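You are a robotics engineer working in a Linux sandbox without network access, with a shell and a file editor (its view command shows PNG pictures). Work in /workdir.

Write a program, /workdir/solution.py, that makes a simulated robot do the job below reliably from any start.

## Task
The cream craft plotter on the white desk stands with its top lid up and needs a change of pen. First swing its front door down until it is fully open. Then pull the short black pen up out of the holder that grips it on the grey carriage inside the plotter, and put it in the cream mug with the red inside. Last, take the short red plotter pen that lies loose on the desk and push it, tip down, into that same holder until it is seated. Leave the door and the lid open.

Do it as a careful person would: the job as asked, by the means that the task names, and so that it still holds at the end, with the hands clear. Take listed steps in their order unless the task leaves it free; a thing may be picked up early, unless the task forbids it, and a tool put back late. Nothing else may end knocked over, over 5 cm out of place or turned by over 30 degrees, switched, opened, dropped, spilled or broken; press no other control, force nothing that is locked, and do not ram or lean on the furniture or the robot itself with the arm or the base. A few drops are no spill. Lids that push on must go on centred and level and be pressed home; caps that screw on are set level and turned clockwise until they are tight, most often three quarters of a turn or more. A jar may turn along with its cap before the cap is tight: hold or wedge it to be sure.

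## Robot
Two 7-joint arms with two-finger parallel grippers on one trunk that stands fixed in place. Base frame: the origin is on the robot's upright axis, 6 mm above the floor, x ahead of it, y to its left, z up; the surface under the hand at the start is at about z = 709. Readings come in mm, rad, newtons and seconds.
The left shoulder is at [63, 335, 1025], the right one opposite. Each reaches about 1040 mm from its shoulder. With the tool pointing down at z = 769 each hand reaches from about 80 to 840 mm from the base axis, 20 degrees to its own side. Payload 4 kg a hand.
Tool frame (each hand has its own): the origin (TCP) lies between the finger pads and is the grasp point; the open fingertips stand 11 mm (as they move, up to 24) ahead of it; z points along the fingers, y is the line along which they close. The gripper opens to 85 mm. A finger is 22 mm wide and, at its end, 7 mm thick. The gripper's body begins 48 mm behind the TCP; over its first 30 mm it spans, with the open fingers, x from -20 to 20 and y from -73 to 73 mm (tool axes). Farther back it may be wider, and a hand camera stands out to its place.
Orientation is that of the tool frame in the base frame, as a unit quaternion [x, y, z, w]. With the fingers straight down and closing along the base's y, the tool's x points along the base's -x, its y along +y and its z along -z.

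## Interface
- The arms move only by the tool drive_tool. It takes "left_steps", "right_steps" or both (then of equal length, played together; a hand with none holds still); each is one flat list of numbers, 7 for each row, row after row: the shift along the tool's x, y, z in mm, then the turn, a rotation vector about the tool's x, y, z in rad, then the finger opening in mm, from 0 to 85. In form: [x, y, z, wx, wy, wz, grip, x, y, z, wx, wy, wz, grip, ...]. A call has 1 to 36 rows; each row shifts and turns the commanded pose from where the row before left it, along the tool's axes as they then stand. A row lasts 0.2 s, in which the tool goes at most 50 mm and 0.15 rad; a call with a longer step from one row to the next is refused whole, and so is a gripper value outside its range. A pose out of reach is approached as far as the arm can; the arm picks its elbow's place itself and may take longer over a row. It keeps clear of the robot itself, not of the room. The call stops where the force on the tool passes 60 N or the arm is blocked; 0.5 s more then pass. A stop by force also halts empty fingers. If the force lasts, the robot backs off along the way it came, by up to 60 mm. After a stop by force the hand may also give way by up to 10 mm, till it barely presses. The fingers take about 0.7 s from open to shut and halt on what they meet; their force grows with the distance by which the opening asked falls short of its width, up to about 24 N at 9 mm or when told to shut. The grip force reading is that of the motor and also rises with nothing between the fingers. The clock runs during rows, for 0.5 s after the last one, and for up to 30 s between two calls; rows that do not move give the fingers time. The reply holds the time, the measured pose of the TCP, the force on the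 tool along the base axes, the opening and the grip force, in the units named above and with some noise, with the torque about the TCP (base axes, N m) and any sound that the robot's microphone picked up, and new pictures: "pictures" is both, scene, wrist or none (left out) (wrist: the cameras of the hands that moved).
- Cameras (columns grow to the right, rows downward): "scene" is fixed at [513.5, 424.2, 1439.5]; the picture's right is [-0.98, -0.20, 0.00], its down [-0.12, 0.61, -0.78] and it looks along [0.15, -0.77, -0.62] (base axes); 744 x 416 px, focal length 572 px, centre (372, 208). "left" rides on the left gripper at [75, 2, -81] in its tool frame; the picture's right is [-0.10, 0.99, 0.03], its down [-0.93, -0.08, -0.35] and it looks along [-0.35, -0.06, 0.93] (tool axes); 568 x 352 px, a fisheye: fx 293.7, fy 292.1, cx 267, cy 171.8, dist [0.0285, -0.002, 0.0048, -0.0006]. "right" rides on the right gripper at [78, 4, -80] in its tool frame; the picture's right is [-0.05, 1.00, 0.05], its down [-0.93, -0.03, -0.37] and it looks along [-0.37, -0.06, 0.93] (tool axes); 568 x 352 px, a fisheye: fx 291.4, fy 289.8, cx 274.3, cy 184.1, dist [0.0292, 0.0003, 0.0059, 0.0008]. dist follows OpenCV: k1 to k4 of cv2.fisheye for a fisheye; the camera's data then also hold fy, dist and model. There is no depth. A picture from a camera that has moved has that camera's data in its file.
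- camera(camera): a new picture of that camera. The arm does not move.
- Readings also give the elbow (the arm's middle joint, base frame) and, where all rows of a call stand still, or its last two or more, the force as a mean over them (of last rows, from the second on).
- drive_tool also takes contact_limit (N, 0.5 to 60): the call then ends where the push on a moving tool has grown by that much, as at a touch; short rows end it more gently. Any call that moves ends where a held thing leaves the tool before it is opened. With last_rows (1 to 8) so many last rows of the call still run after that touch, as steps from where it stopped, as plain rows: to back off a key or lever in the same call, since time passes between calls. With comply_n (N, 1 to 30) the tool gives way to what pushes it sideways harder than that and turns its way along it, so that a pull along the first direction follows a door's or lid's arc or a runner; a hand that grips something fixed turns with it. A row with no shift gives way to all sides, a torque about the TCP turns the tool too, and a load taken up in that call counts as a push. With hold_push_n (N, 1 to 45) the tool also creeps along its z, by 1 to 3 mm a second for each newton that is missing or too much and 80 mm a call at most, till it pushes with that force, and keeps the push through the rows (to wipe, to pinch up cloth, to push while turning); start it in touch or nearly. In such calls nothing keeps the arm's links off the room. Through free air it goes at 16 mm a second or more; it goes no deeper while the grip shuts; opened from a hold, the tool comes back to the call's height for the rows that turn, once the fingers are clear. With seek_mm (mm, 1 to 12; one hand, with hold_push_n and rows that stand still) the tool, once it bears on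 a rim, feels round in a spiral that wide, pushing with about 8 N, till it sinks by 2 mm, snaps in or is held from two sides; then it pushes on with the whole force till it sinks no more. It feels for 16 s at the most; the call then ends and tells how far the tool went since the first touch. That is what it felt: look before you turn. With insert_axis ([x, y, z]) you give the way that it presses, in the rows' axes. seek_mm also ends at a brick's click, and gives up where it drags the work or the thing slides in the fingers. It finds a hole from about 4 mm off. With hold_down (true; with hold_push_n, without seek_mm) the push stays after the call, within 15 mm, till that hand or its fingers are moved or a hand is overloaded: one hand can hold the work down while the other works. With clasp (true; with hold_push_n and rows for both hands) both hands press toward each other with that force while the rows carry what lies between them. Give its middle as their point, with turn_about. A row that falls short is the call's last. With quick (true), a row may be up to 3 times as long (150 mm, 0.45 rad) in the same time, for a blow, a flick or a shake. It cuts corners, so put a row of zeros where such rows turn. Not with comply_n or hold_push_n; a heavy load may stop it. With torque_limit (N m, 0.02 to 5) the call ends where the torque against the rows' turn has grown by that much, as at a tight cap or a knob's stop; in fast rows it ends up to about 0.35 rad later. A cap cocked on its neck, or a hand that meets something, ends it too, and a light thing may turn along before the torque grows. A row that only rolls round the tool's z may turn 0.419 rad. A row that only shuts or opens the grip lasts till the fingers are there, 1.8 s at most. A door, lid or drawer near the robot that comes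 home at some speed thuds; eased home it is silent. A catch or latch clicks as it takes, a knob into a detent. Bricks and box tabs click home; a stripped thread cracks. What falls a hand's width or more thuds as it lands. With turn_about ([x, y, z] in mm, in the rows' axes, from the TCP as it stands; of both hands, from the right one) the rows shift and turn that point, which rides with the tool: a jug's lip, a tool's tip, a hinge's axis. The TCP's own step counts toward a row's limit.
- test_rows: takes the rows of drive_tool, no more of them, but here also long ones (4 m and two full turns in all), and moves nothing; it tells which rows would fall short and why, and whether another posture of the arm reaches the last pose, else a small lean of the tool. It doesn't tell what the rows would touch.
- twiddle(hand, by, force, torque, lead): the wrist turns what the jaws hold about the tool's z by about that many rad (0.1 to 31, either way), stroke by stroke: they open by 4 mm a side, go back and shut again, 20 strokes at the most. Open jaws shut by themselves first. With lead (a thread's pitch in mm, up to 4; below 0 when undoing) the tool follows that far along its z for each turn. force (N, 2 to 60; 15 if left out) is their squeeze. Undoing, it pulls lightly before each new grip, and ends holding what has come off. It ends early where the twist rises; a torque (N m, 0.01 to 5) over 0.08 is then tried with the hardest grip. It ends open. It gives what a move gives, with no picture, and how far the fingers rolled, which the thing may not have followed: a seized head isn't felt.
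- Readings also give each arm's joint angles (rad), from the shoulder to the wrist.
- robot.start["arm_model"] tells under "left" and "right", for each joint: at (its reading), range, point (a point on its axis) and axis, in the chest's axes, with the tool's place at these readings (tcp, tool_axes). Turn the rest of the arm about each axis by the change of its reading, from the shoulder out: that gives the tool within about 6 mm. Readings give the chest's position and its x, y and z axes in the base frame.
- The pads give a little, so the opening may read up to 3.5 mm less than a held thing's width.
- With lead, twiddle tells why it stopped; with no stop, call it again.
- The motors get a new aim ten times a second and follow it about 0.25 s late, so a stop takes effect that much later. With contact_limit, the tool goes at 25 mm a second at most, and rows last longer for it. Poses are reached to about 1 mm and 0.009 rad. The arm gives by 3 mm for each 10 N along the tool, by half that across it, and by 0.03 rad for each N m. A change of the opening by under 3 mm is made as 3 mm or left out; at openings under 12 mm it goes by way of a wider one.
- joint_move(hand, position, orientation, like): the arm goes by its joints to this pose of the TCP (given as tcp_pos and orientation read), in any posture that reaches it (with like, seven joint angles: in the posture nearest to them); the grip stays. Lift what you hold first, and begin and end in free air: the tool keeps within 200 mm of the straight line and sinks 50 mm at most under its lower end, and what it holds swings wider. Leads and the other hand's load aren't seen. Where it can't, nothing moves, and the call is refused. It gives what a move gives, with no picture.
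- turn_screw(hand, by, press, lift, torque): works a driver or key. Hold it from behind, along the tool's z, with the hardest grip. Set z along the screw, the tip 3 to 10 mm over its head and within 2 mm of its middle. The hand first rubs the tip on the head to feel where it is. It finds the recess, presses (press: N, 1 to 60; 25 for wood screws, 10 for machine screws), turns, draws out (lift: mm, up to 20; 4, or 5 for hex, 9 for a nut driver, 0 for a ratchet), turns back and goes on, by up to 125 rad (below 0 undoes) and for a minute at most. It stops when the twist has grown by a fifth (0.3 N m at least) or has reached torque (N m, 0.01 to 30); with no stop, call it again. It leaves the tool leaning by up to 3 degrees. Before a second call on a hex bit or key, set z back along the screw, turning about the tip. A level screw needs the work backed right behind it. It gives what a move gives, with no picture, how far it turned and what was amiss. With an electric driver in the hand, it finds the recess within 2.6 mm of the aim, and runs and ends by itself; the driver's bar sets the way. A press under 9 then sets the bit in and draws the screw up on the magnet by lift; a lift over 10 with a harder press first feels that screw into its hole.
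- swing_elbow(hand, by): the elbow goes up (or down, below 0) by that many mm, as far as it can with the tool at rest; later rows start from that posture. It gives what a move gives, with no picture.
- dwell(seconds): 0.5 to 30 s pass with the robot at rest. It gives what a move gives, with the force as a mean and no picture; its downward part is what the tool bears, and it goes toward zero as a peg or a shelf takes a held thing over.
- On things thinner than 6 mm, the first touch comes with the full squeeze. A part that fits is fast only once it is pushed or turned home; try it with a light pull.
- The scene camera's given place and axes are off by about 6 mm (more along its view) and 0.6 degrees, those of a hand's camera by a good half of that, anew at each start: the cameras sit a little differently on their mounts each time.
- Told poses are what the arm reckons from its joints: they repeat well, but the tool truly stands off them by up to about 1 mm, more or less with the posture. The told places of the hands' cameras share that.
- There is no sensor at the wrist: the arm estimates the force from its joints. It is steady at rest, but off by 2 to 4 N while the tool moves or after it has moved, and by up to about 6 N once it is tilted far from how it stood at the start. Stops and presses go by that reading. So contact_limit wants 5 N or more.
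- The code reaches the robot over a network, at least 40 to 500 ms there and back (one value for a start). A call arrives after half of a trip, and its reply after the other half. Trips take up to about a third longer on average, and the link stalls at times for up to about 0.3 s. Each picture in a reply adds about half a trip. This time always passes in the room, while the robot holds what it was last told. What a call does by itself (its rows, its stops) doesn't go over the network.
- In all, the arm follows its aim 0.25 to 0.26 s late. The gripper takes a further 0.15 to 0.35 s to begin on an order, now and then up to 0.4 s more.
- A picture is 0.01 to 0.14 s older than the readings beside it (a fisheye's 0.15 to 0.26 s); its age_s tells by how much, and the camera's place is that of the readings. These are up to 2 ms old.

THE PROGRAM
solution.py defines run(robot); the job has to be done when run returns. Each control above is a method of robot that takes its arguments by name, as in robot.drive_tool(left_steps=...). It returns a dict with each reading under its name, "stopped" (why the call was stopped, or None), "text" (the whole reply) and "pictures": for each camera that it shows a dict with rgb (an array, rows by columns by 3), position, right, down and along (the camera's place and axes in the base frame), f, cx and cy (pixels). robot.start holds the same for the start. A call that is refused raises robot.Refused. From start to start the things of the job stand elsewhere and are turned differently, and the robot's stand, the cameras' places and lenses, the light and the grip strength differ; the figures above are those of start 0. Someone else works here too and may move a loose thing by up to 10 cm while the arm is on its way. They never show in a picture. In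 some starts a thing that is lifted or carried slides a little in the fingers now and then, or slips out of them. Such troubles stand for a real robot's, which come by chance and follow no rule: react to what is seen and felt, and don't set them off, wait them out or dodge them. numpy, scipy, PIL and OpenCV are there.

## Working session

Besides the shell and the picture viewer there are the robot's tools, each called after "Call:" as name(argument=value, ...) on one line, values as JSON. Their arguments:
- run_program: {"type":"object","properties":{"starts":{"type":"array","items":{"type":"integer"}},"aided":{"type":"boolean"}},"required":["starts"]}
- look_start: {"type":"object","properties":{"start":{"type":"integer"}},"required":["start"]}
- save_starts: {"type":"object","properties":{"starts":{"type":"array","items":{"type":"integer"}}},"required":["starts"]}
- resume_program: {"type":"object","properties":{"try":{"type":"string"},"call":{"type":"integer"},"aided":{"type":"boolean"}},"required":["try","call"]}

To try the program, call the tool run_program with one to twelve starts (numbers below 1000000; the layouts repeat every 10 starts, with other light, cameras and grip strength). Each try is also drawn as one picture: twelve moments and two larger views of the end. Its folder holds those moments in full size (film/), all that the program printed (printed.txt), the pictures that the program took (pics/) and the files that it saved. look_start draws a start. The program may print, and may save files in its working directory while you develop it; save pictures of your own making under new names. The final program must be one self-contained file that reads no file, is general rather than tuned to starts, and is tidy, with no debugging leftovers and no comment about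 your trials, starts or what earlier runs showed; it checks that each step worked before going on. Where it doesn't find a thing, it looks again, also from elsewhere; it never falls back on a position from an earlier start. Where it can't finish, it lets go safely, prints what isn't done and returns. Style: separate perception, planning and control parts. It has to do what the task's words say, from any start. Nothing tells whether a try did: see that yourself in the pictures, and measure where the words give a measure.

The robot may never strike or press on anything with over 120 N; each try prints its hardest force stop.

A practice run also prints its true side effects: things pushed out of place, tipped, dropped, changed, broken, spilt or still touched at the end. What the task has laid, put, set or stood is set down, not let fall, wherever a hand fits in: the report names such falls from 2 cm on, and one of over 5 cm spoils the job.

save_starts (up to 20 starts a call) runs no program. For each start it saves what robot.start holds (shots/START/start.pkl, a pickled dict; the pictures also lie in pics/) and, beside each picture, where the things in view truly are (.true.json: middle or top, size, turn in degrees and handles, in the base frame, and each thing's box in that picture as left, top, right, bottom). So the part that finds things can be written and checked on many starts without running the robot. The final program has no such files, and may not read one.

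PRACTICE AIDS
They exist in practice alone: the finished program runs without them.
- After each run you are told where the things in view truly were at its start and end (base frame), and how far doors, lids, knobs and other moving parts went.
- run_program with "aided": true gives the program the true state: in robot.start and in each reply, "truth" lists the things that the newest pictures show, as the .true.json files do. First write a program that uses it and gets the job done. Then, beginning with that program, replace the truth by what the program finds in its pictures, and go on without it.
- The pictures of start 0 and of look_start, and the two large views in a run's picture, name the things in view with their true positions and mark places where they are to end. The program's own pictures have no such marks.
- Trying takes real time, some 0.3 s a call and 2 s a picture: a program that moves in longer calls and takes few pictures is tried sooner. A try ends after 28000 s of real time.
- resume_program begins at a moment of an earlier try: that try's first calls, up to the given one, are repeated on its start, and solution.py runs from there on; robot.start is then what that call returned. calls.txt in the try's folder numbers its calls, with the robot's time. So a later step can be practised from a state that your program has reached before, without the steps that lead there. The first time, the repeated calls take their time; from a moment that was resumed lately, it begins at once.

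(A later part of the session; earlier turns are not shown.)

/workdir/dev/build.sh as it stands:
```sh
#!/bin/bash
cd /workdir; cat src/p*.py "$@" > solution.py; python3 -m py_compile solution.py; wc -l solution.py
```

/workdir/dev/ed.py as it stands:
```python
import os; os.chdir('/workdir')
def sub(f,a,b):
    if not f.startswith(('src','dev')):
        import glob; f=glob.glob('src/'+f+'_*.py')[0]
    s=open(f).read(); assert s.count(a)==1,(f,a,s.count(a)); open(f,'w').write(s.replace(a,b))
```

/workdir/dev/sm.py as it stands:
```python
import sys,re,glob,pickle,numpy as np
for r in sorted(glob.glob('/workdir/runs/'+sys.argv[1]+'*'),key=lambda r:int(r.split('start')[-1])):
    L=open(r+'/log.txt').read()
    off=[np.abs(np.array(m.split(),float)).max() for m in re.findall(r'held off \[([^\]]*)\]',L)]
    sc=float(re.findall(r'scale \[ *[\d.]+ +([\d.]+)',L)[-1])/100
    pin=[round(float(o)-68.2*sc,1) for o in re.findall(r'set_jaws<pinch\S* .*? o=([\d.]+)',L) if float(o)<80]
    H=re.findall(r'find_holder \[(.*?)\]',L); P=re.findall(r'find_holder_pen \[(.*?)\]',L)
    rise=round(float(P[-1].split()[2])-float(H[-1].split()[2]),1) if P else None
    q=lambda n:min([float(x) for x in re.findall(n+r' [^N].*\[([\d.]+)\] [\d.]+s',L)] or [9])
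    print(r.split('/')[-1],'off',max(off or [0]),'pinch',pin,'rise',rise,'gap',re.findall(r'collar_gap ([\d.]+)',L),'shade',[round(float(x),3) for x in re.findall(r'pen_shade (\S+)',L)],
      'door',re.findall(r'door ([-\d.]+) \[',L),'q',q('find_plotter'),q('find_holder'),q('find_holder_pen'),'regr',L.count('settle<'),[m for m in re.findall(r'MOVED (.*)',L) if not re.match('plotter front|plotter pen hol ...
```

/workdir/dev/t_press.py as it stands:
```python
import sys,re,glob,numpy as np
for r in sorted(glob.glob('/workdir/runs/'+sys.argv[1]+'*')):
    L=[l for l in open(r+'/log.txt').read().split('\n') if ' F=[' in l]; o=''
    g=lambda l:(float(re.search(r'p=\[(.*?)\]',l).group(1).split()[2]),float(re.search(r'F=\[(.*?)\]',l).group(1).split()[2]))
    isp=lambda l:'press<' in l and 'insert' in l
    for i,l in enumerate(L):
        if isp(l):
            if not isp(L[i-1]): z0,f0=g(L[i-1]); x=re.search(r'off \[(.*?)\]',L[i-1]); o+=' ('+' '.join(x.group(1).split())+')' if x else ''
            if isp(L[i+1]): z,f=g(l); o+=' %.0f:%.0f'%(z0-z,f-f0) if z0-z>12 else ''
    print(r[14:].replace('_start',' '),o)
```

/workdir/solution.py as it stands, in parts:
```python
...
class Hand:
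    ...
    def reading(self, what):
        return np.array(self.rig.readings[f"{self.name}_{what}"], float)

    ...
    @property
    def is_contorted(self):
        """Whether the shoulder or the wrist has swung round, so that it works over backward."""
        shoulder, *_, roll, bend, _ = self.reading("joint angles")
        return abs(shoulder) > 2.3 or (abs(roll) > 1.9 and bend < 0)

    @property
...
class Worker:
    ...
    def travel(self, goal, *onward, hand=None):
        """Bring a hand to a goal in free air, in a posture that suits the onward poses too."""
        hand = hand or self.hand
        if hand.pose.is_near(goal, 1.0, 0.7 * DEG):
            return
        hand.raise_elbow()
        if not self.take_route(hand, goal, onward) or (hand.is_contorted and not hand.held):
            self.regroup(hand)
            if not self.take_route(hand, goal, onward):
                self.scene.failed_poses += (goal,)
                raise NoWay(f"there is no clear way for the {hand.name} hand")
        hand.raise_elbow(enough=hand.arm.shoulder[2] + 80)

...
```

Call:
run_program(starts=[40,47,44,32], aided=true)

```text
start 40: the program ran to its end; ended at 532 s after 352 calls; force stops 0; side effects: none; picture: runs/032_start40/film.png
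truly, at the start (base frame, mm): plotter front door middle [842.0, -26.0, 777.0], turned to 0.0 degrees (shut 0.0, open 88.0); plotter pen middle [889.0, -161.0, 779.0], turned -96.0 degrees; heart mug middle [592.0, -292.0, 757.0], turned 173.0 degrees; plotter pen middle [451.0, -325.0, 717.0], turned -11.0 degrees; pen holder top [889.0, -161.0, 738.0], turned -96.0 degrees; lamp head middle [873.0, -349.0, 1201.0], turned to 0.0 degrees (shut -20.0, open 35.0); headphone cord middle [524.0, -474.0, 721.0]; store flyer middle [342.0, -419.0, 709.0], its own corners [[367.0, -341.0, 709.0], [261.0, -437.0, 709.0], [316.0, -497.0, 709.0], [422.0, -401.0, 709.0]], 100% lying open; birthday coupon middle [365.0, -451.0, 710.0], its own corners [[373.0, -389.0, 710.0], [306.0, -472.0, 710.0], [358.0, -514.0, 709.0], [425.0, -431.0, 709.0]], 100% lying open; receipt middle [343.0, -447.0, 710.0], its own corners [[348.0, -391.0, 710.0], [292.0, -474.0, 710.0], [337.0, -503.0, 709.0], [393.0, -420.0, 709.0]], 100% lying open; headphones middle [514.0, -539.0, 729.0], turned 16.0 degrees
truly, at the end (base frame, mm): plotter front door middle [794.0, -21.0, 730.0], turned to 88.0 degrees (shut 0.0, open 88.0); plotter pen middle [612.0, -306.0, 722.0], turned 75.0 degrees; heart mug middle [592.0, -292.0, 757.0], turned 173.0 degrees; plotter pen middle [888.0, -160.0, 779.0], turned -51.0 degrees; pen holder top [889.0, -161.0, 738.0], turned -96.0 degrees; glasses case flap middle [361.0, -582.0, 749.0], turned to -0.0 degrees (shut 0.0, open 140.0); store flyer middle [342.0, -419.0, 709.0], its own corners [[367.0, -341.0, 709.0], [261.0, -437.0, 709.0], [316.0, -497.0, 709.0], [422.0, -401.0, 709.0]], 100% lying open; receipt middle [343.0, -447.0, 710.0], its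 own corners [[348.0, -391.0, 710.0], [292.0, -474.0, 710.0], [337.0, -503.0, 709.0], [393.0, -420.0, 709.0]], 100% lying open; birthday coupon middle [365.0, -451.0, 710.0], its own corners [[373.0, -389.0, 710.0], [306.0, -472.0, 710.0], [358.0, -514.0, 709.0], [425.0, -431.0, 709.0]], 100% lying open; glasses case middle [364.0, -575.0, 729.0], turned -113.0 degrees
truly, parts that move: plotter front door turns from 0 (shut) to 88 (open) degrees: 0 at the start, 0 to 88 on the way, 88 at the end; lamp head turns from -20 (shut) to 35 (open) degrees: 0 at the start, 0 to 0 on the way, 0 at the end; glasses case flap turns from 0 (shut) to 140 (open) degrees: -0 at the start, -0 to -0 on the way, -0 at the end; plotter power key slides from 0 (shut) to 2 (open) mm: -0 at the start, -0 to -0 on the way, -0 at the end; plotter lid turns from 0 (shut) to 92 (open) degrees: 92 at the start, 92 to 92 on the way, 92 at the end; plotter pen holder slides from 0 (shut) to 9 (open) mm: -0 at the start, -0 to 8.6 on the way, -0 at the end; plotter heart key slides from 0 (shut) to 2 (open) mm: -0 at the start, -0 to -0 on the way, -0 at the end; plotter slider slides from -33 (shut) to 33 (open) mm: 0 at the start, -2.7 to 11.6 on the way, -0.8 at the end
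Trouble: the red pen didn't go into the holder.
Trouble: the red pen's tip didn't find the holder's mouth.
The pen is changed.

start 47: the program ran to its end; ended at 306 s after 202 calls; force stops 0; side effects: none; picture: runs/032_start47/film.png
truly, at the start (base frame, mm): plotter front door middle [809.0, 187.0, 772.0], turned to 0.0 degrees (shut 0.0, open 88.0); plotter pen middle [883.0, 66.0, 774.0], turned -84.0 degrees; heart mug middle [611.0, -120.0, 756.0], turned 12.0 degrees; plotter pen middle [500.0, -255.0, 713.0], turned 6.0 degrees; pen holder top [883.0, 66.0, 733.0], turned -84.0 degrees; headphone cord middle [549.0, -296.0, 707.0]; birthday coupon middle [433.0, -325.0, 706.0], its own corners [[428.0, -263.0, 705.0], [380.0, -357.0, 706.0], [439.0, -387.0, 705.0], [487.0, -293.0, 705.0]], 100% lying open; store flyer middle [404.0, -299.0, 705.0], its own corners [[413.0, -217.0, 705.0], [330.0, -333.0, 705.0], [395.0, -380.0, 705.0], [478.0, -265.0, 705.0]], 100% lying open; receipt middle [411.0, -325.0, 706.0], its own corners [[404.0, -269.0, 706.0], [367.0, -362.0, 705.0], [417.0, -382.0, 705.0], [454.0, -289.0, 705.0]], 100% lying open; glasses case flap middle [469.0, -436.0, 744.0], turned to -0.0 degrees (shut 0.0, open 140.0); headphones middle [658.0, -288.0, 717.0], turned -88.0 degrees; headphone jack plug middle [575.0, -387.0, 708.0], turned -104.0 degrees; glasses case middle [469.0, -429.0, 725.0], turned -90.0 degrees; candle lid middle [660.0, -468.0, 782.0], turned -146.0 degrees; mint box middle [575.0, -436.0, 711.0], turned -52.0 degrees; jar candle middle [660.0, -468.0, 745.0], turned -146.0 degrees
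truly, at the end (base frame, mm): plotter front door middle [761.0, 182.0, 725.0], turned to 88.0 degrees (shut 0.0, open 88.0); plotter pen middle [589.0, -122.0, 719.0], turned -146.0 degrees; heart mug middle [611.0, -120.0, 756.0], turned 12.0 degrees; plotter pen middle [887.0, 67.0, 773.0], turned 17.0 degrees; pen holder top [888.0, 67.0, 732.0], turned -84.0 degrees; glasses case flap middle [469.0, -436.0, 744.0], turned to -0.0 degrees (shut 0.0, open 140.0); envelope middle [338.0, -473.0, 713.0], its own corners [[299.0, -396.0, 713.0], [282.0, -537.0, 713.0], [376.0, -549.0, 713.0], [393.0, -408.0, 713.0]], 100% lying open; padded mailer middle [333.0, -470.0, 709.0]; glasses case middle [469.0, -429.0, 725.0], turned -90.0 degrees; receipt middle [411.0, -325.0, 706.0], its own corners [[404.0, -269.0, 706.0], [367.0, -362.0, 705.0], [417.0, -381.0, 705.0], [454.0, -289.0, 705.0]], 100% lying open; gift tag middle [444.0, -520.0, 705.0], turned -94.0 degrees
truly, parts that move: plotter front door turns from 0 (shut) to 88 (open) degrees: 0 at the start, 0 to 88 on the way, 88 at the end; glasses case flap turns from 0 (shut) to 140 (open) degrees: -0 at the start, -0 to -0 on the way, -0 at the end; plotter power key slides from 0 (shut) to 2 (open) mm: -0 at the start, -0 to -0 on the way, -0 at the end; plotter heart key slides from 0 (shut) to 2 (open) mm: -0 at the start, -0 to -0 on the way, -0 at the end; plotter lid turns from 0 (shut) to 92 (open) degrees: 92 at the start, 92 to 92 on the way, 92 at the end; plotter pen holder slides from 0 (shut) to 9 (open) mm: -0 at the start, -0 to 8.5 on the way, 1.2 at the end; plotter slider slides from -33 (shut) to 33 (open) mm: 0 at the start, 0 to 5.1 on the way, 4.9 at the end; plotter star key slides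 from 0 (shut) to 2 (open) mm: -0 at the start, -0 to -0 on the way, -0 at the end
The pen is changed.

start 44: the program ran to its end; ended at 274 s after 191 calls; force stops 0; side effects: none; picture: runs/032_start44/film.png
truly, at the start (base frame, mm): plotter front door middle [897.0, 71.0, 776.0], turned to 0.0 degrees (shut 0.0, open 88.0); plotter pen middle [951.0, -61.0, 778.0], turned -93.0 degrees; heart mug middle [725.0, -190.0, 760.0], turned 153.0 degrees; plotter pen middle [519.0, -245.0, 716.0], turned 3.0 degrees; pen holder top [951.0, -61.0, 737.0], turned -93.0 degrees; store flyer middle [419.0, -343.0, 709.0], its own corners [[441.0, -264.0, 709.0], [340.0, -364.0, 709.0], [397.0, -421.0, 709.0], [497.0, -321.0, 709.0]], 100% lying open; birthday coupon middle [444.0, -371.0, 710.0], its own corners [[448.0, -308.0, 709.0], [386.0, -394.0, 710.0], [440.0, -433.0, 709.0], [502.0, -347.0, 709.0]], 100% lying open; headphone cord middle [562.0, -364.0, 710.0]; receipt middle [421.0, -370.0, 709.0], its own corners [[424.0, -314.0, 709.0], [372.0, -399.0, 709.0], [418.0, -427.0, 709.0], [469.0, -342.0, 709.0]], 100% lying open; glasses case flap middle [461.0, -489.0, 750.0], turned to -0.0 degrees (shut 0.0, open 140.0); headphones middle [672.0, -375.0, 722.0], turned -97.0 degrees; headphone jack plug middle [573.0, -458.0, 711.0], turned -113.0 degrees; glasses case middle [462.0, -482.0, 730.0], turned -99.0 degrees; grid craft mat middle [743.0, 98.0, 709.0], turned -93.0 degrees; mint box middle [565.0, -507.0, 714.0], turned -61.0 degrees; candle lid middle [643.0, -552.0, 785.0], turned -155.0 degrees
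truly, at the end (base frame, mm): plotter front door middle [849.0, 73.0, 729.0], turned to 88.0 degrees (shut 0.0, open 88.0); heart mug middle [725.0, -190.0, 760.0], turned 153.0 degrees; plotter pen middle [950.0, -61.0, 776.0], turned -93.0 degrees; pen holder top [951.0, -61.0, 736.0], turned -93.0 degrees; glasses case flap middle [461.0, -489.0, 750.0], turned to -0.0 degrees (shut 0.0, open 140.0); envelope middle [325.0, -504.0, 717.0], its own corners [[299.0, -422.0, 717.0], [260.0, -559.0, 716.0], [351.0, -585.0, 717.0], [390.0, -449.0, 717.0]], 100% lying open; padded mailer middle [321.0, -501.0, 712.0]; glasses case middle [462.0, -482.0, 730.0], turned -99.0 degrees; receipt middle [421.0, -370.0, 709.0], its own corners [[424.0, -314.0, 709.0], [372.0, -399.0, 709.0], [418.0, -427.0, 709.0], [469.0, -342.0, 709.0]], 100% lying open; store flyer middle [419.0, -343.0, 709.0], its own corners [[441.0, -264.0, 709.0], [340.0, -364.0, 709.0], [397.0, -421.0, 709.0], [497.0, -321.0, 709.0]], 100% lying open; birthday coupon middle [444.0, -371.0, 710.0], its own corners [[448.0, -308.0, 709.0], [386.0, -394.0, 710.0], [440.0, -433.0, 709.0], [502.0, -347.0, 709.0]], 100% lying open
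truly, parts that move: plotter front door turns from 0 (shut) to 88 (open) degrees: 0 at the start, 0 to 88 on the way, 88 at the end; glasses case flap turns from 0 (shut) to 140 (open) degrees: -0 at the start, -0 to -0 on the way, -0 at the end; plotter lid turns from 0 (shut) to 92 (open) degrees: 92 at the start, 92 to 92 on the way, 92 at the end; plotter power key slides from 0 (shut) to 2 (open) mm: -0 at the start, -0 to -0 on the way, -0 at the end; plotter pen holder slides from 0 (shut) to 9 (open) mm: -0 at the start, -0 to 8.5 on the way, 1.3 at the end; plotter heart key slides from 0 (shut) to 2 (open) mm: -0 at the start, -0 to -0 on the way, -0 at the end; plotter slider slides from -33 (shut) to 33 (open) mm: 0 at the start, -1.8 to 2.3 on the way, -0.1 at the end; plotter star key slides from 0 (shut) to 2 (open) mm: -0 at the start, -0 to -0 on the way, -0 at the end
The pen is changed.

start 32: the program ran to its end; ended at 482 s after 273 calls; force stops 0; side effects: none; picture: runs/032_start32/film.png
truly, at the start (base frame, mm): plotter front door middle [822.0, 279.0, 797.0], turned to 0.0 degrees (shut 0.0, open 88.0); plotter pen middle [956.0, 220.0, 799.0], turned -49.0 degrees; heart mug middle [843.0, -91.0, 781.0], turned 43.0 degrees; plotter pen middle [821.0, -276.0, 736.0], turned 41.0 degrees; pen holder top [956.0, 220.0, 757.0], turned -49.0 degrees
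truly, at the end (base frame, mm): plotter front door middle [784.0, 246.0, 749.0], turned to 88.0 degrees (shut 0.0, open 88.0); heart mug middle [843.0, -91.0, 781.0], turned 43.0 degrees; plotter pen middle [957.0, 221.0, 799.0], turned 29.0 degrees; pen holder top [957.0, 221.0, 757.0], turned -49.0 degrees; tablet cover middle [469.0, 445.0, 739.0], turned to -0.0 degrees (shut 0.0, open 150.0); padded floral pouch middle [332.0, 627.0, 758.0]; tablet middle [469.0, 445.0, 732.0], turned -53.0 degrees; spiral coloring book middle [333.0, 626.0, 738.0], turned -57.0 degrees; drawing pad middle [333.0, 623.0, 730.0], turned -56.0 degrees
truly, parts that move: plotter front door turns from 0 (shut) to 88 (open) degrees: 0 at the start, 0 to 88 on the way, 88 at the end; plotter power key slides from 0 (shut) to 2 (open) mm: -0 at the start, -0 to -0 on the way, -0 at the end; plotter lid turns from 0 (shut) to 92 (open) degrees: 92 at the start, 92 to 92 on the way, 92 at the end; plotter heart key slides from 0 (shut) to 2 (open) mm: -0 at the start, -0 to -0 on the way, -0 at the end; plotter pen holder slides from 0 (shut) to 9 (open) mm: -0 at the start, -0 to 8.8 on the way, -0 at the end; plotter slider slides from -34 (shut) to 34 (open) mm: 0 at the start, -0.8 to 2.7 on the way, 2.1 at the end; plotter star key slides from 0 (shut) to 2 (open) mm: -0 at the start, -0 to -0 on the way, -0 at the end; plotter carriage slides from 0 (shut) to 283 (open) mm: 0 at the start, 0 to 0.2 on the way, 0 at the end
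The pen is changed.
```

```bash
cd /workdir; python3 dev/sm.py 032 | cut -c1-260; sed -i "s/isp=lambda l:'press<' in l and 'insert' in l/isp=lambda l:'press<' in l and ('insert' in l or 'tip_ent' in l)/" dev/t_press.py; python3 dev/t_press.py 032 | fold -w 200; for r in runs/032*; do grep -c "test .*fall short" $r/log.txt; done;  grep "test .*fall short" runs/032*/log.txt | cut -c10-200 | head -20
```

```text
032_start32 off 5.6 pinch [-0.3] rise -1.9 gap ['15.0', '1.75'] shade [0.113] door ['-0.1', '87.6'] q 0.97 0.76 0.79 regr 10 ['plotter slider [971.0, 201.0, 801.0] [974.0, 204.0, 801.0]']
032_start40 off 3.4 pinch [-0.8] rise -2.1 gap ['16.25', '0.75'] shade [0.092] door ['0.1', '87.6', '87.6', '87.4'] q 0.97 0.77 0.82 regr 5 ['plotter slider [899.0, -185.0, 780.0] [891.0, -185.0, 780.0]']
032_start44 off 2.5 pinch [-1.0] rise -2.7 gap ['11.5', '0.75'] shade [0.091] door ['-0.3', '88.0'] q 0.97 0.77 0.77 regr 0 ['weeding pick [993.0, 261.0, 832.0] [994.0, 264.0, 828.0]']
032_start47 off 2.4 pinch [-1.3] rise -3.4 gap ['12.5', '1.25'] shade [0.17] door ['-0.1', '87.8'] q 0.97 0.75 0.78 regr 1 ['birthday coupon [433.0, -325.0, 706.0] [439.0, -324.0, 706.0]']
032 32  (4.6 0.4 -0.9) 12:-1 18:1 24:1 26:5 26:8 (5.1 0.6 -0.5) 18:1 24:1 29:0 29:0 33:4 38:5 43:4 48:4
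032 40  (1. 1.1 -0.7) 12:2 18:2 24:2 29:4 29:3 31:6 32:11 32:16 33:20 33:26 (1.4 -0.7 -1.3) 13:-1 19:0 24:3 24:7 (1.3 -0.3 -1.1) 18:0 23:2 23:8 (1.8 -0.5 -1.) 17:-1 24:0 24:5 24:11 (2.9 0.6 -1.6) 12:-
1 19:0 24:0 30:1 30:1 34:2 40:3 46:3
032 44  (0.1 1.1 -1.4) 12:0 18:2 22:3 23:8 (-0.3 1.3 -0.7) 12:2 18:2 24:2 28:3 28:3 28:7 29:10 35:10 41:11 47:11
032 47  (0.4 -0.6 -0.1) 17:4 19:8 (0.5 -1.1 0.3) 12:2 18:1 24:-1 29:2 29:2 35:4 41:4 46:4
6
0
0
0
start32/log.txt:#237 test left hand would fall short: row 4, 5 (row 4: joint 7 at its end (1 is at the shoulder); short by 3.0 mm and 0.07 rad; another posture of the arm reaches the last pos
start32/log.txt:#238 test left hand would fall short: row 4, 5 (row 4: joint 7 at its end (1 is at the shoulder); short by 3.0 mm and 0.07 rad; another posture of the arm reaches the last pos
start32/log.txt:#239 test left hand would fall short: row 4, 5 (row 4: joint 7 at its end (1 is at the shoulder); short by 2.0 mm and 0.087 rad; another posture of the arm reaches the last po
start32/log.txt:#240 test left hand would fall short: row 5, 6 (row 5: joint 7 at its end (1 is at the shoulder); short by 3.0 mm and 0.07 rad; another posture of the arm reaches the last pos
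start32/log.txt:#241 test left hand would fall short: row 4, 5 (row 4: joint 7 at its end (1 is at the shoulder); short by 3.0 mm and 0.07 rad; another posture of the arm reaches the last pos
start32/log.txt:#242 test left hand would fall short: row 5, 6 (row 5: joint 7 at its end (1 is at the shoulder); short by 3.0 mm and 0.07 rad; another posture of the arm reaches the last pos
```

```bash
cd /workdir && grep -B2 -A2 "MOVED weeding" runs/032_start44/log.txt | cut -c1-170; grep -c "MOVED weeding" runs/02[2-7]*/log.txt | grep -v ":0"; grep -E "move<take_route|settle<" runs/032_start32/log.txt | sed -e 's/ !!.*//' -e 's/  */ /g' -e 's/F=\[[^]]*\]//' -e 's/<[a-z_<]*//' -e 's/ t=[0-9]*//' -e 's/\.[0-9]\( [-0-9. ]*\]\)/\1/' | awk '{k=$1; n=substr(k,2)+0; if (n!=p+1 || $3=="settle") print; p=n}' | cut -c1-110
```

```text
#39 t=58 l set_jaws<open_door p=[-65.1 174.1 183.2] F=[-2  2 -3] o=85.3 ez=1258 q=-0.3 1.0 -0.7 1.2 0.8 0.4 2.0
#41 t=63 l move<take_route<travel p=[-116.8   12.9  203. ] F=[ 0  3 -1] o=85.3 ez=1299 q=0.6 0.9 0.1 1.7 -0.6 -0.6 0.3
   MOVED weeding pick [993.0, 261.0, 832.0] [994.0, 264.0, 828.0]
#42 pic left locateplotter
#44 t=65 l move<take_route<travel p=[-94.7  60.5 252.8] F=[-1  3 -1] o=85.3 ez=1329 q=-0.0 0.8 -0.4 1.5 -0.0 -0.1 0.3
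runs/022_start35/log.txt:1
runs/024_start8/log.txt:1
runs/025_start46/log.txt:1
runs/026_start44/log.txt:1
#7 r move p=[-835 -216.5 396.8]  o=85.2 ez=1421 q=1.2 -0.4 1.1 1.7 0.3 1.6 -0.1
#9 l move p=[-201. 27. 228.1]  o=85.2 ez=1359 q=0.5 0.7 -0.0 1.3 0.5 1.0 -1.5
#13 l move p=[-201 -20.6 287.1]  o=85.2 ez=1310 q=0.8 0.8 0.2 1.0 0.8 1.3 -1.8
#17 l move p=[-241 65.3 193.5]  o=85.2 ez=1317 q=1.1 0.8 0.4 2.0 1.7 0.9 -2.8
#20 l move p=[-127 6.2 194.4]  o=85.2 ez=1274 q=0.8 0.9 0.4 1.5 1.2 0.9 -2.2
#24 l move p=[-223 -129.1 265.2]  o=85.2 ez=1350 q=-0.0 0.7 -0.5 1.6 2.3 -0.0 -1.9
#28 l settle p=[-240 20.2 279.9]  o=85.2 ez=1412 q=-0.0 0.4 -0.5 1.7 0.5 0.5 -0.4
#30 l move p=[-224 -130.4 264.3]  o=85.2 ez=1348 q=-0.0 0.7 -0.5 1.6 0.6 0.0 -0.2
#33 l move p=[-248 -218.8 221.8]  o=85.2 ez=1286 q=0.6 0.9 0.1 1.0 0.4 0.7 -0.7
#37 l move p=[ -6 174.9 192.4]  o=60.4 ez=1346 q=0.2 0.7 0.0 1.5 0.9 0.8 0.6
#48 l move p=[-127 5.4 197.4]  o=85.2 ez=1255 q=1.0 1.0 0.7 1.5 1.0 0.7 -2.1
#51 l move p=[-110 59. 248.2]  o=85.2 ez=1351 q=1.0 0.7 0.8 1.9 1.4 0.1 -2.1
#54 l move p=[ -7 -107.2 106.1]  o=85.2 ez=1180 q=0.6 1.2 0.4 1.1 1.0 0.4 -1.8
#58 l move p=[ -2 -74.9 101.5]  o=85.2 ez=968 q=0.9 1.7 1.5 1.5 0.4 -0.7 -2.0
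#63 l move p=[ -42 -110. 92.9]  o=85.2 ez=1077 q=0.8 1.4 0.6 1.0 -1.8 -0.8 0.7
#67 l move p=[ 7 -103.6 154.2]  o=21.9 ez=1237 q=0.4 1.0 0.1 1.1 -1.9 -0.4 1.5
#70 l turn_joints p=[-294 -132.5 515.1]  o=21.9 ez=1407 q=-0.1 0.4 -0.6 1.7 -2.5 0.5 2.2
#74 l move p=[ 7 -102.3 154.6]  o=21.9 ez=1183 q=-0.0 1.2 -0.8 1.1 -1.2 -0.9 1.5
#83 l move p=[-262 -231.4 217.6]  o=10.9 ez=1237 q=0.2 1.1 -0.9 1.0 -2.0 -0.8 2.6
#93 l move p=[-261 -237.6 176.4]  o=16.8 ez=1214 q=0.2 1.1 -0.9 1.0 -2.0 -0.8 2.6
#96 l turn_joints p=[-389 -129. 542.2]  o=16.8 ez=1376 q=-0.4 0.6 -1.1 1.7 -2.1 0.5 2.5
#100 l move p=[-262 -238. 176.3]  o=16.8 ez=1268 q=0.6 1.0 0.1 1.0 -0.2 0.5 0.2
#104 l move p=[ -5. -106 104.3]  o=85.2 ez=1106 q=0.8 1.4 1.1 1.1 -0.4 0.3 -0.8
#109 l move p=[ -1. -72 97.1]  o=85.2 ez=974 q=0.9 1.7 1.5 1.5 0.4 -0.7 -1.9
#114 l move p=[ -40 -108.8 89.1]  o=85.2 ez=1080 q=0.8 1.4 0.6 1.0 -1.8 -0.8 0.7
#117 l move p=[-273 439.9 402.6]  o=85.2 ez=1410 q=-1.7 0.4 -1.9 1.6 -2.7 -1.7 3.0
#121 l settle p=[-239 20. 280.2]  o=85.2 ez=1412 q=-0.0 0.4 -0.5 1.7 0.5 0.5 -0.4
#123 l move p=[-274 441. 402.6]  o=85.2 ez=1445 q=-0.8 -0.1 -0.4 1.6 -0.0 1.6 0.4
#126 r move p=[-212 9.6 220.3]  o=85.2 ez=1303 q=0.8 0.8 0.2 1.0 -0.3 0.8 0.2
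#130 r move p=[-205 -42. 275.8]  o=85.2 ez=1344 q=0.3 0.7 -0.3 1.4 -0.5 0.3 0.8
#133 r move p=[-255 21.4 181. ]  o=85.2 ez=1289 q=0.5 0.9 -0.4 1.9 -0.3 -0.9 0.5
#136 r move p=[-424 -331.5 164.3]  o=85.2 ez=1361 q=0.2 0.6 0.2 1.7 -0.5 0.2 0.5
#140 r move p=[-360 -397.2 144.9]  o=85.2 ez=1211 q=0.4 1.1 0.8 0.8 -0.6 1.1 -0.9
#154 r move p=[-226 39.9 91.3]  o=10.9 ez=1223 q=0.8 1.1 0.3 0.9 -0.3 1.0 0.2
#162 r move p=[-293 31. 163.5]  o=17.2 ez=1348 q=0.9 0.7 0.3 1.6 -0.7 0.3 0.6
#166 r move p=[-837 -223.9 401.3]  o=85.2 ez=1443 q=0.6 -0.1 0.9 1.7 0.1 1.6 0.3
#168 l move p=[-174 40.5 140.3]  o=85.2 ez=1273 q=0.1 0.9 -0.3 1.0 0.2 1.3 -1.1
#183 l move p=[-12 -93.8 163.1]  o=10.4 ez=883 q=1.0 1.9 1.7 1.4 -0.0 -0.1 -1.9
#215 l move p=[ -5 -105.5 103. ]  o=85.2 ez=1190 q=0.4 1.2 0.1 1.1 -1.7 -0.6 1.2
#219 l move p=[ -1 -71.9 97.3]  o=85.2 ez=1214 q=0.2 1.1 -0.1 1.5 -0.3 -0.7 0.2
#222 l move p=[ -41 -107.8 89.2]  o=85.2 ez=1104 q=0.5 1.4 -0.0 1.0 -1.3 -1.1 0.7
#226 l move p=[ 12 -107.5 165.5]  o=22.4 ez=1232 q=0.2 1.1 -0.3 1.1 -1.6 -0.6 1.5
#245 l settle p=[-239 20.4 279.8]  o=85.2 ez=1412 q=-0.0 0.4 -0.5 1.7 0.5 0.5 -0.4
#247 l move p=[ 11 -101.1 100.7]  o=85.2 ez=1076 q=0.8 1.4 1.2 1.3 0.7 -0.2 -0.3
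#255 l move p=[ -7 -106.9 104.5]  o=85.2 ez=1190 q=0.5 1.2 0.1 1.1 -1.8 -0.6 1.2
#258 l move p=[ -2 -73.5 100. ]  o=85.2 ez=1216 q=0.2 1.1 -0.1 1.5 -0.3 -0.7 0.2
#261 l move p=[ -43 -108.5 90.9]  o=85.2 ez=1106 q=0.5 1.4 -0.0 1.0 -1.3 -1.1 0.7
#264 l move p=[-273 441.9 399.4]  o=85.2 ez=1379 q=-1.6 0.6 -2.0 1.6 -2.6 -1.7 2.8
#268 l settle p=[-239 20.6 280. ]  o=85.2 ez=1412 q=-0.0 0.4 -0.5 1.7 0.5 0.5 -0.4
#270 l move p=[-273. 441 400.4]  o=85.2 ez=1445 q=-0.8 -0.1 -0.4 1.6 -0.0 1.6 0.4
```

```bash
cd /workdir && python3 - <<'EOF'
exec(open('/workdir/dev/ed.py').read())
sub('p4','''    def is_contorted(self):
        """Whether the shoulder or the wrist has swung round, so that it works over backward."""
        shoulder, *_, roll, bend, _ = self.reading("joint angles")
        return abs(shoulder) > 2.3 or (abs(roll) > 1.9 and bend < 0)
''','''    def shoulder_is_reversed(self):
        """Whether the first joint has swung round, so that the arm works over backward."""
        return abs(self.reading("joint angles")[0]) > 2.3
''')
sub('p5','''(hand.is_contorted and not hand.held):''','''hand.shoulder_is_reversed:''')
EOF
dev/build.sh; awk 'length>100{print FILENAME":"FNR}' solution.py; python3 -m pyflakes solution.py 2>&1 | head; python3 - <<'EOF'
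import ast,re
s=open('/workdir/solution.py').read(); t=ast.parse(s)
names=[n.name for n in ast.walk(t) if isinstance(n,(ast.FunctionDef,ast.ClassDef))]+re.findall(r'^\s*([A-Z_]{2,}) =',s,re.M)
print([n for n in names if len(re.findall(r'\b'+n+r'\b',s))<2])
EOF
cat dev/t_fake.py | head -60
```

```text
1976 solution.py
python3.13: No module named pyflakes
['run', '__matmul__']
import sys; ARG=sys.argv[1:]; sys.argv=sys.argv[:1]
exec(open('/workdir/dev/t_stands.py').read())
import io,traceback
ST=pickle.load(open('/workdir/runs/023_start37/start.pkl','rb'))
def trial(a):
    rng=np.random.default_rng(abs(hash(a))%2**31); M,W=stand(*a[:3]); P=W.plotter; sc=P.scale[1]; g=globals()
    W.mug=Mug(W.mug.mouth+P.frame.R@[rng.uniform(-20,90),rng.uniform(-30,30),0],W.mug.radius)
    D=[0.]; pens={'black':Pen(W.holder,-UP,sc),'red':Pen(M.world(red0)+P.frame.R@[rng.uniform(-50,10),rng.uniform(-30,30),0],aim(P.yaw+(rng.choice([90,-90])+rng.uniform(-20,20))*DEG,Pen.LYING_DIP)[:,2],sc)}; N={'regr':0,'picks':0}
    class R:
        class Refused(Exception): pass
        start=ST; s=dict(ST); held=None
        def pose(h): return Pose(Rotation.from_quat(R.s[h+'_orientation']).as_matrix(),np.array(R.s[h+'_tcp_pos']))
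        def put(h,p): R.s[h+'_orientation']=Rotation.from_matrix(p.R).as_quat(); R.s[h+'_tcp_pos']=p.p; return dict(R.s,stopped=None)
        def drive_tool(left_steps=None,right_steps=None,contact_limit=None):
            h='left' if left_steps else 'right'; p=R.pose(h)
            for r in np.reshape(left_steps or right_steps,(-1,7)):
                assert np.linalg.norm(r[:3])<=50 and (np.linalg.norm(r[3:6])<=.15 or not r[:5].any())
                p=p@Pose(rotation(r[3:6]),r[:3])
            o=max(r[6],10.4)
            if r[6]==0 and not R.held:
                for k,q in pens.items():
                    if np.linalg.norm(q.middle-p.p)<60: R.held=(h,k,q.carried(p.inverse())); N['picks']+=1
                if not R.held: D[0]=88*DEG
            if R.held and R.held[0]==h:
                pens[R.held[1]]=R.held[2].carried(p)
                if r[6]>0: R.held=None
            if r[6]==ON_DOOR: D[0]=rng.choice([30,88])*DEG
            if 50<r[6]<59: o=68.2*sc; pens['red']=Pen(W.holder,-UP,sc); N['pinch']=1
            R.s[h+'_opening']=o; return R.put(h,p)
        def camera(camera): return dict(R.s)
        def test_rows(**k): return {'text':'ok'}
        def swing_elbow(**k): return {}
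        def joint_move(hand,position,orientation,like): N['regr']+=1; return R.put(hand,Pose(Rotation.from_quat(orientation).as_matrix(),np.array(position)))
    inh=lambda p:np.linalg.norm((p.middle-W.holder)[:2])<5
    inm=lambda p:np.linalg.norm((p.middle-W.mug.mouth)[:2])<45
    def flp(v,ink,c,reach,s):
        p=pens[ink.name]
        if np.linalg.norm(p.middle-c)<reach and not inm(p): return lying_pen([*p.middle[:2],c[2],yaw_of(p.direction),Pen.LYING_DIP,sc])
    g.update(find_mat=lambda v:W.mat,refine_mat=lambda v,m:W.mat,mount_error=lambda v:np.zeros(6),find_plotter=lambda *a,**k:replace(P,door_angle=D[0]),
      find_mug=lambda v,centre,reach,known=None:W.mug if np.linalg.norm(centre-W.mug.mouth)<reach else None,find_holder=lambda *a:W.holder,
      find_holder_pen=lambda v,p,h,ink:pens[ink.name] if inh(pens[ink.name]) else None,mug_stands=lambda *a:True,pen_shade=lambda *a:.1*inm(pens['black']),
      find_lying_pen=flp,red_extent=lambda *a:np.array([-44,20.]),collar_gap=lambda *a:3 if 'pinch' in N else 15)
    out=io.StringIO()
    with contextlib.redirect_stdout(out):
        try: run(R)
        except Exception: print(traceback.format_exc()[-600:])
    L=out.getvalue().replace('Trouble: ','').replace('The pen is changed.','OK').split('\n')[:-1]
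    return '%s r%d p%d%s '%(a[:3],N['regr'],N['picks'],'' if 'pinch' in N else ' NOPINCH')+' '.join('%s%s'%(k[:70],'x%d'%L.count(k) if L.count(k)>1 else '') for k in dict.fromkeys(L))
if __name__=='__main__':
    import multiprocessing as mp
    G=eval(ARG[0]) if ARG else list(itertools.product((-790,-900),(-130,130,400),(-45,-22,0,22,45,68,90)))
    for r in mp.get_context('fork').Pool(2).imap(trial,G): print(r,flush=True)
```

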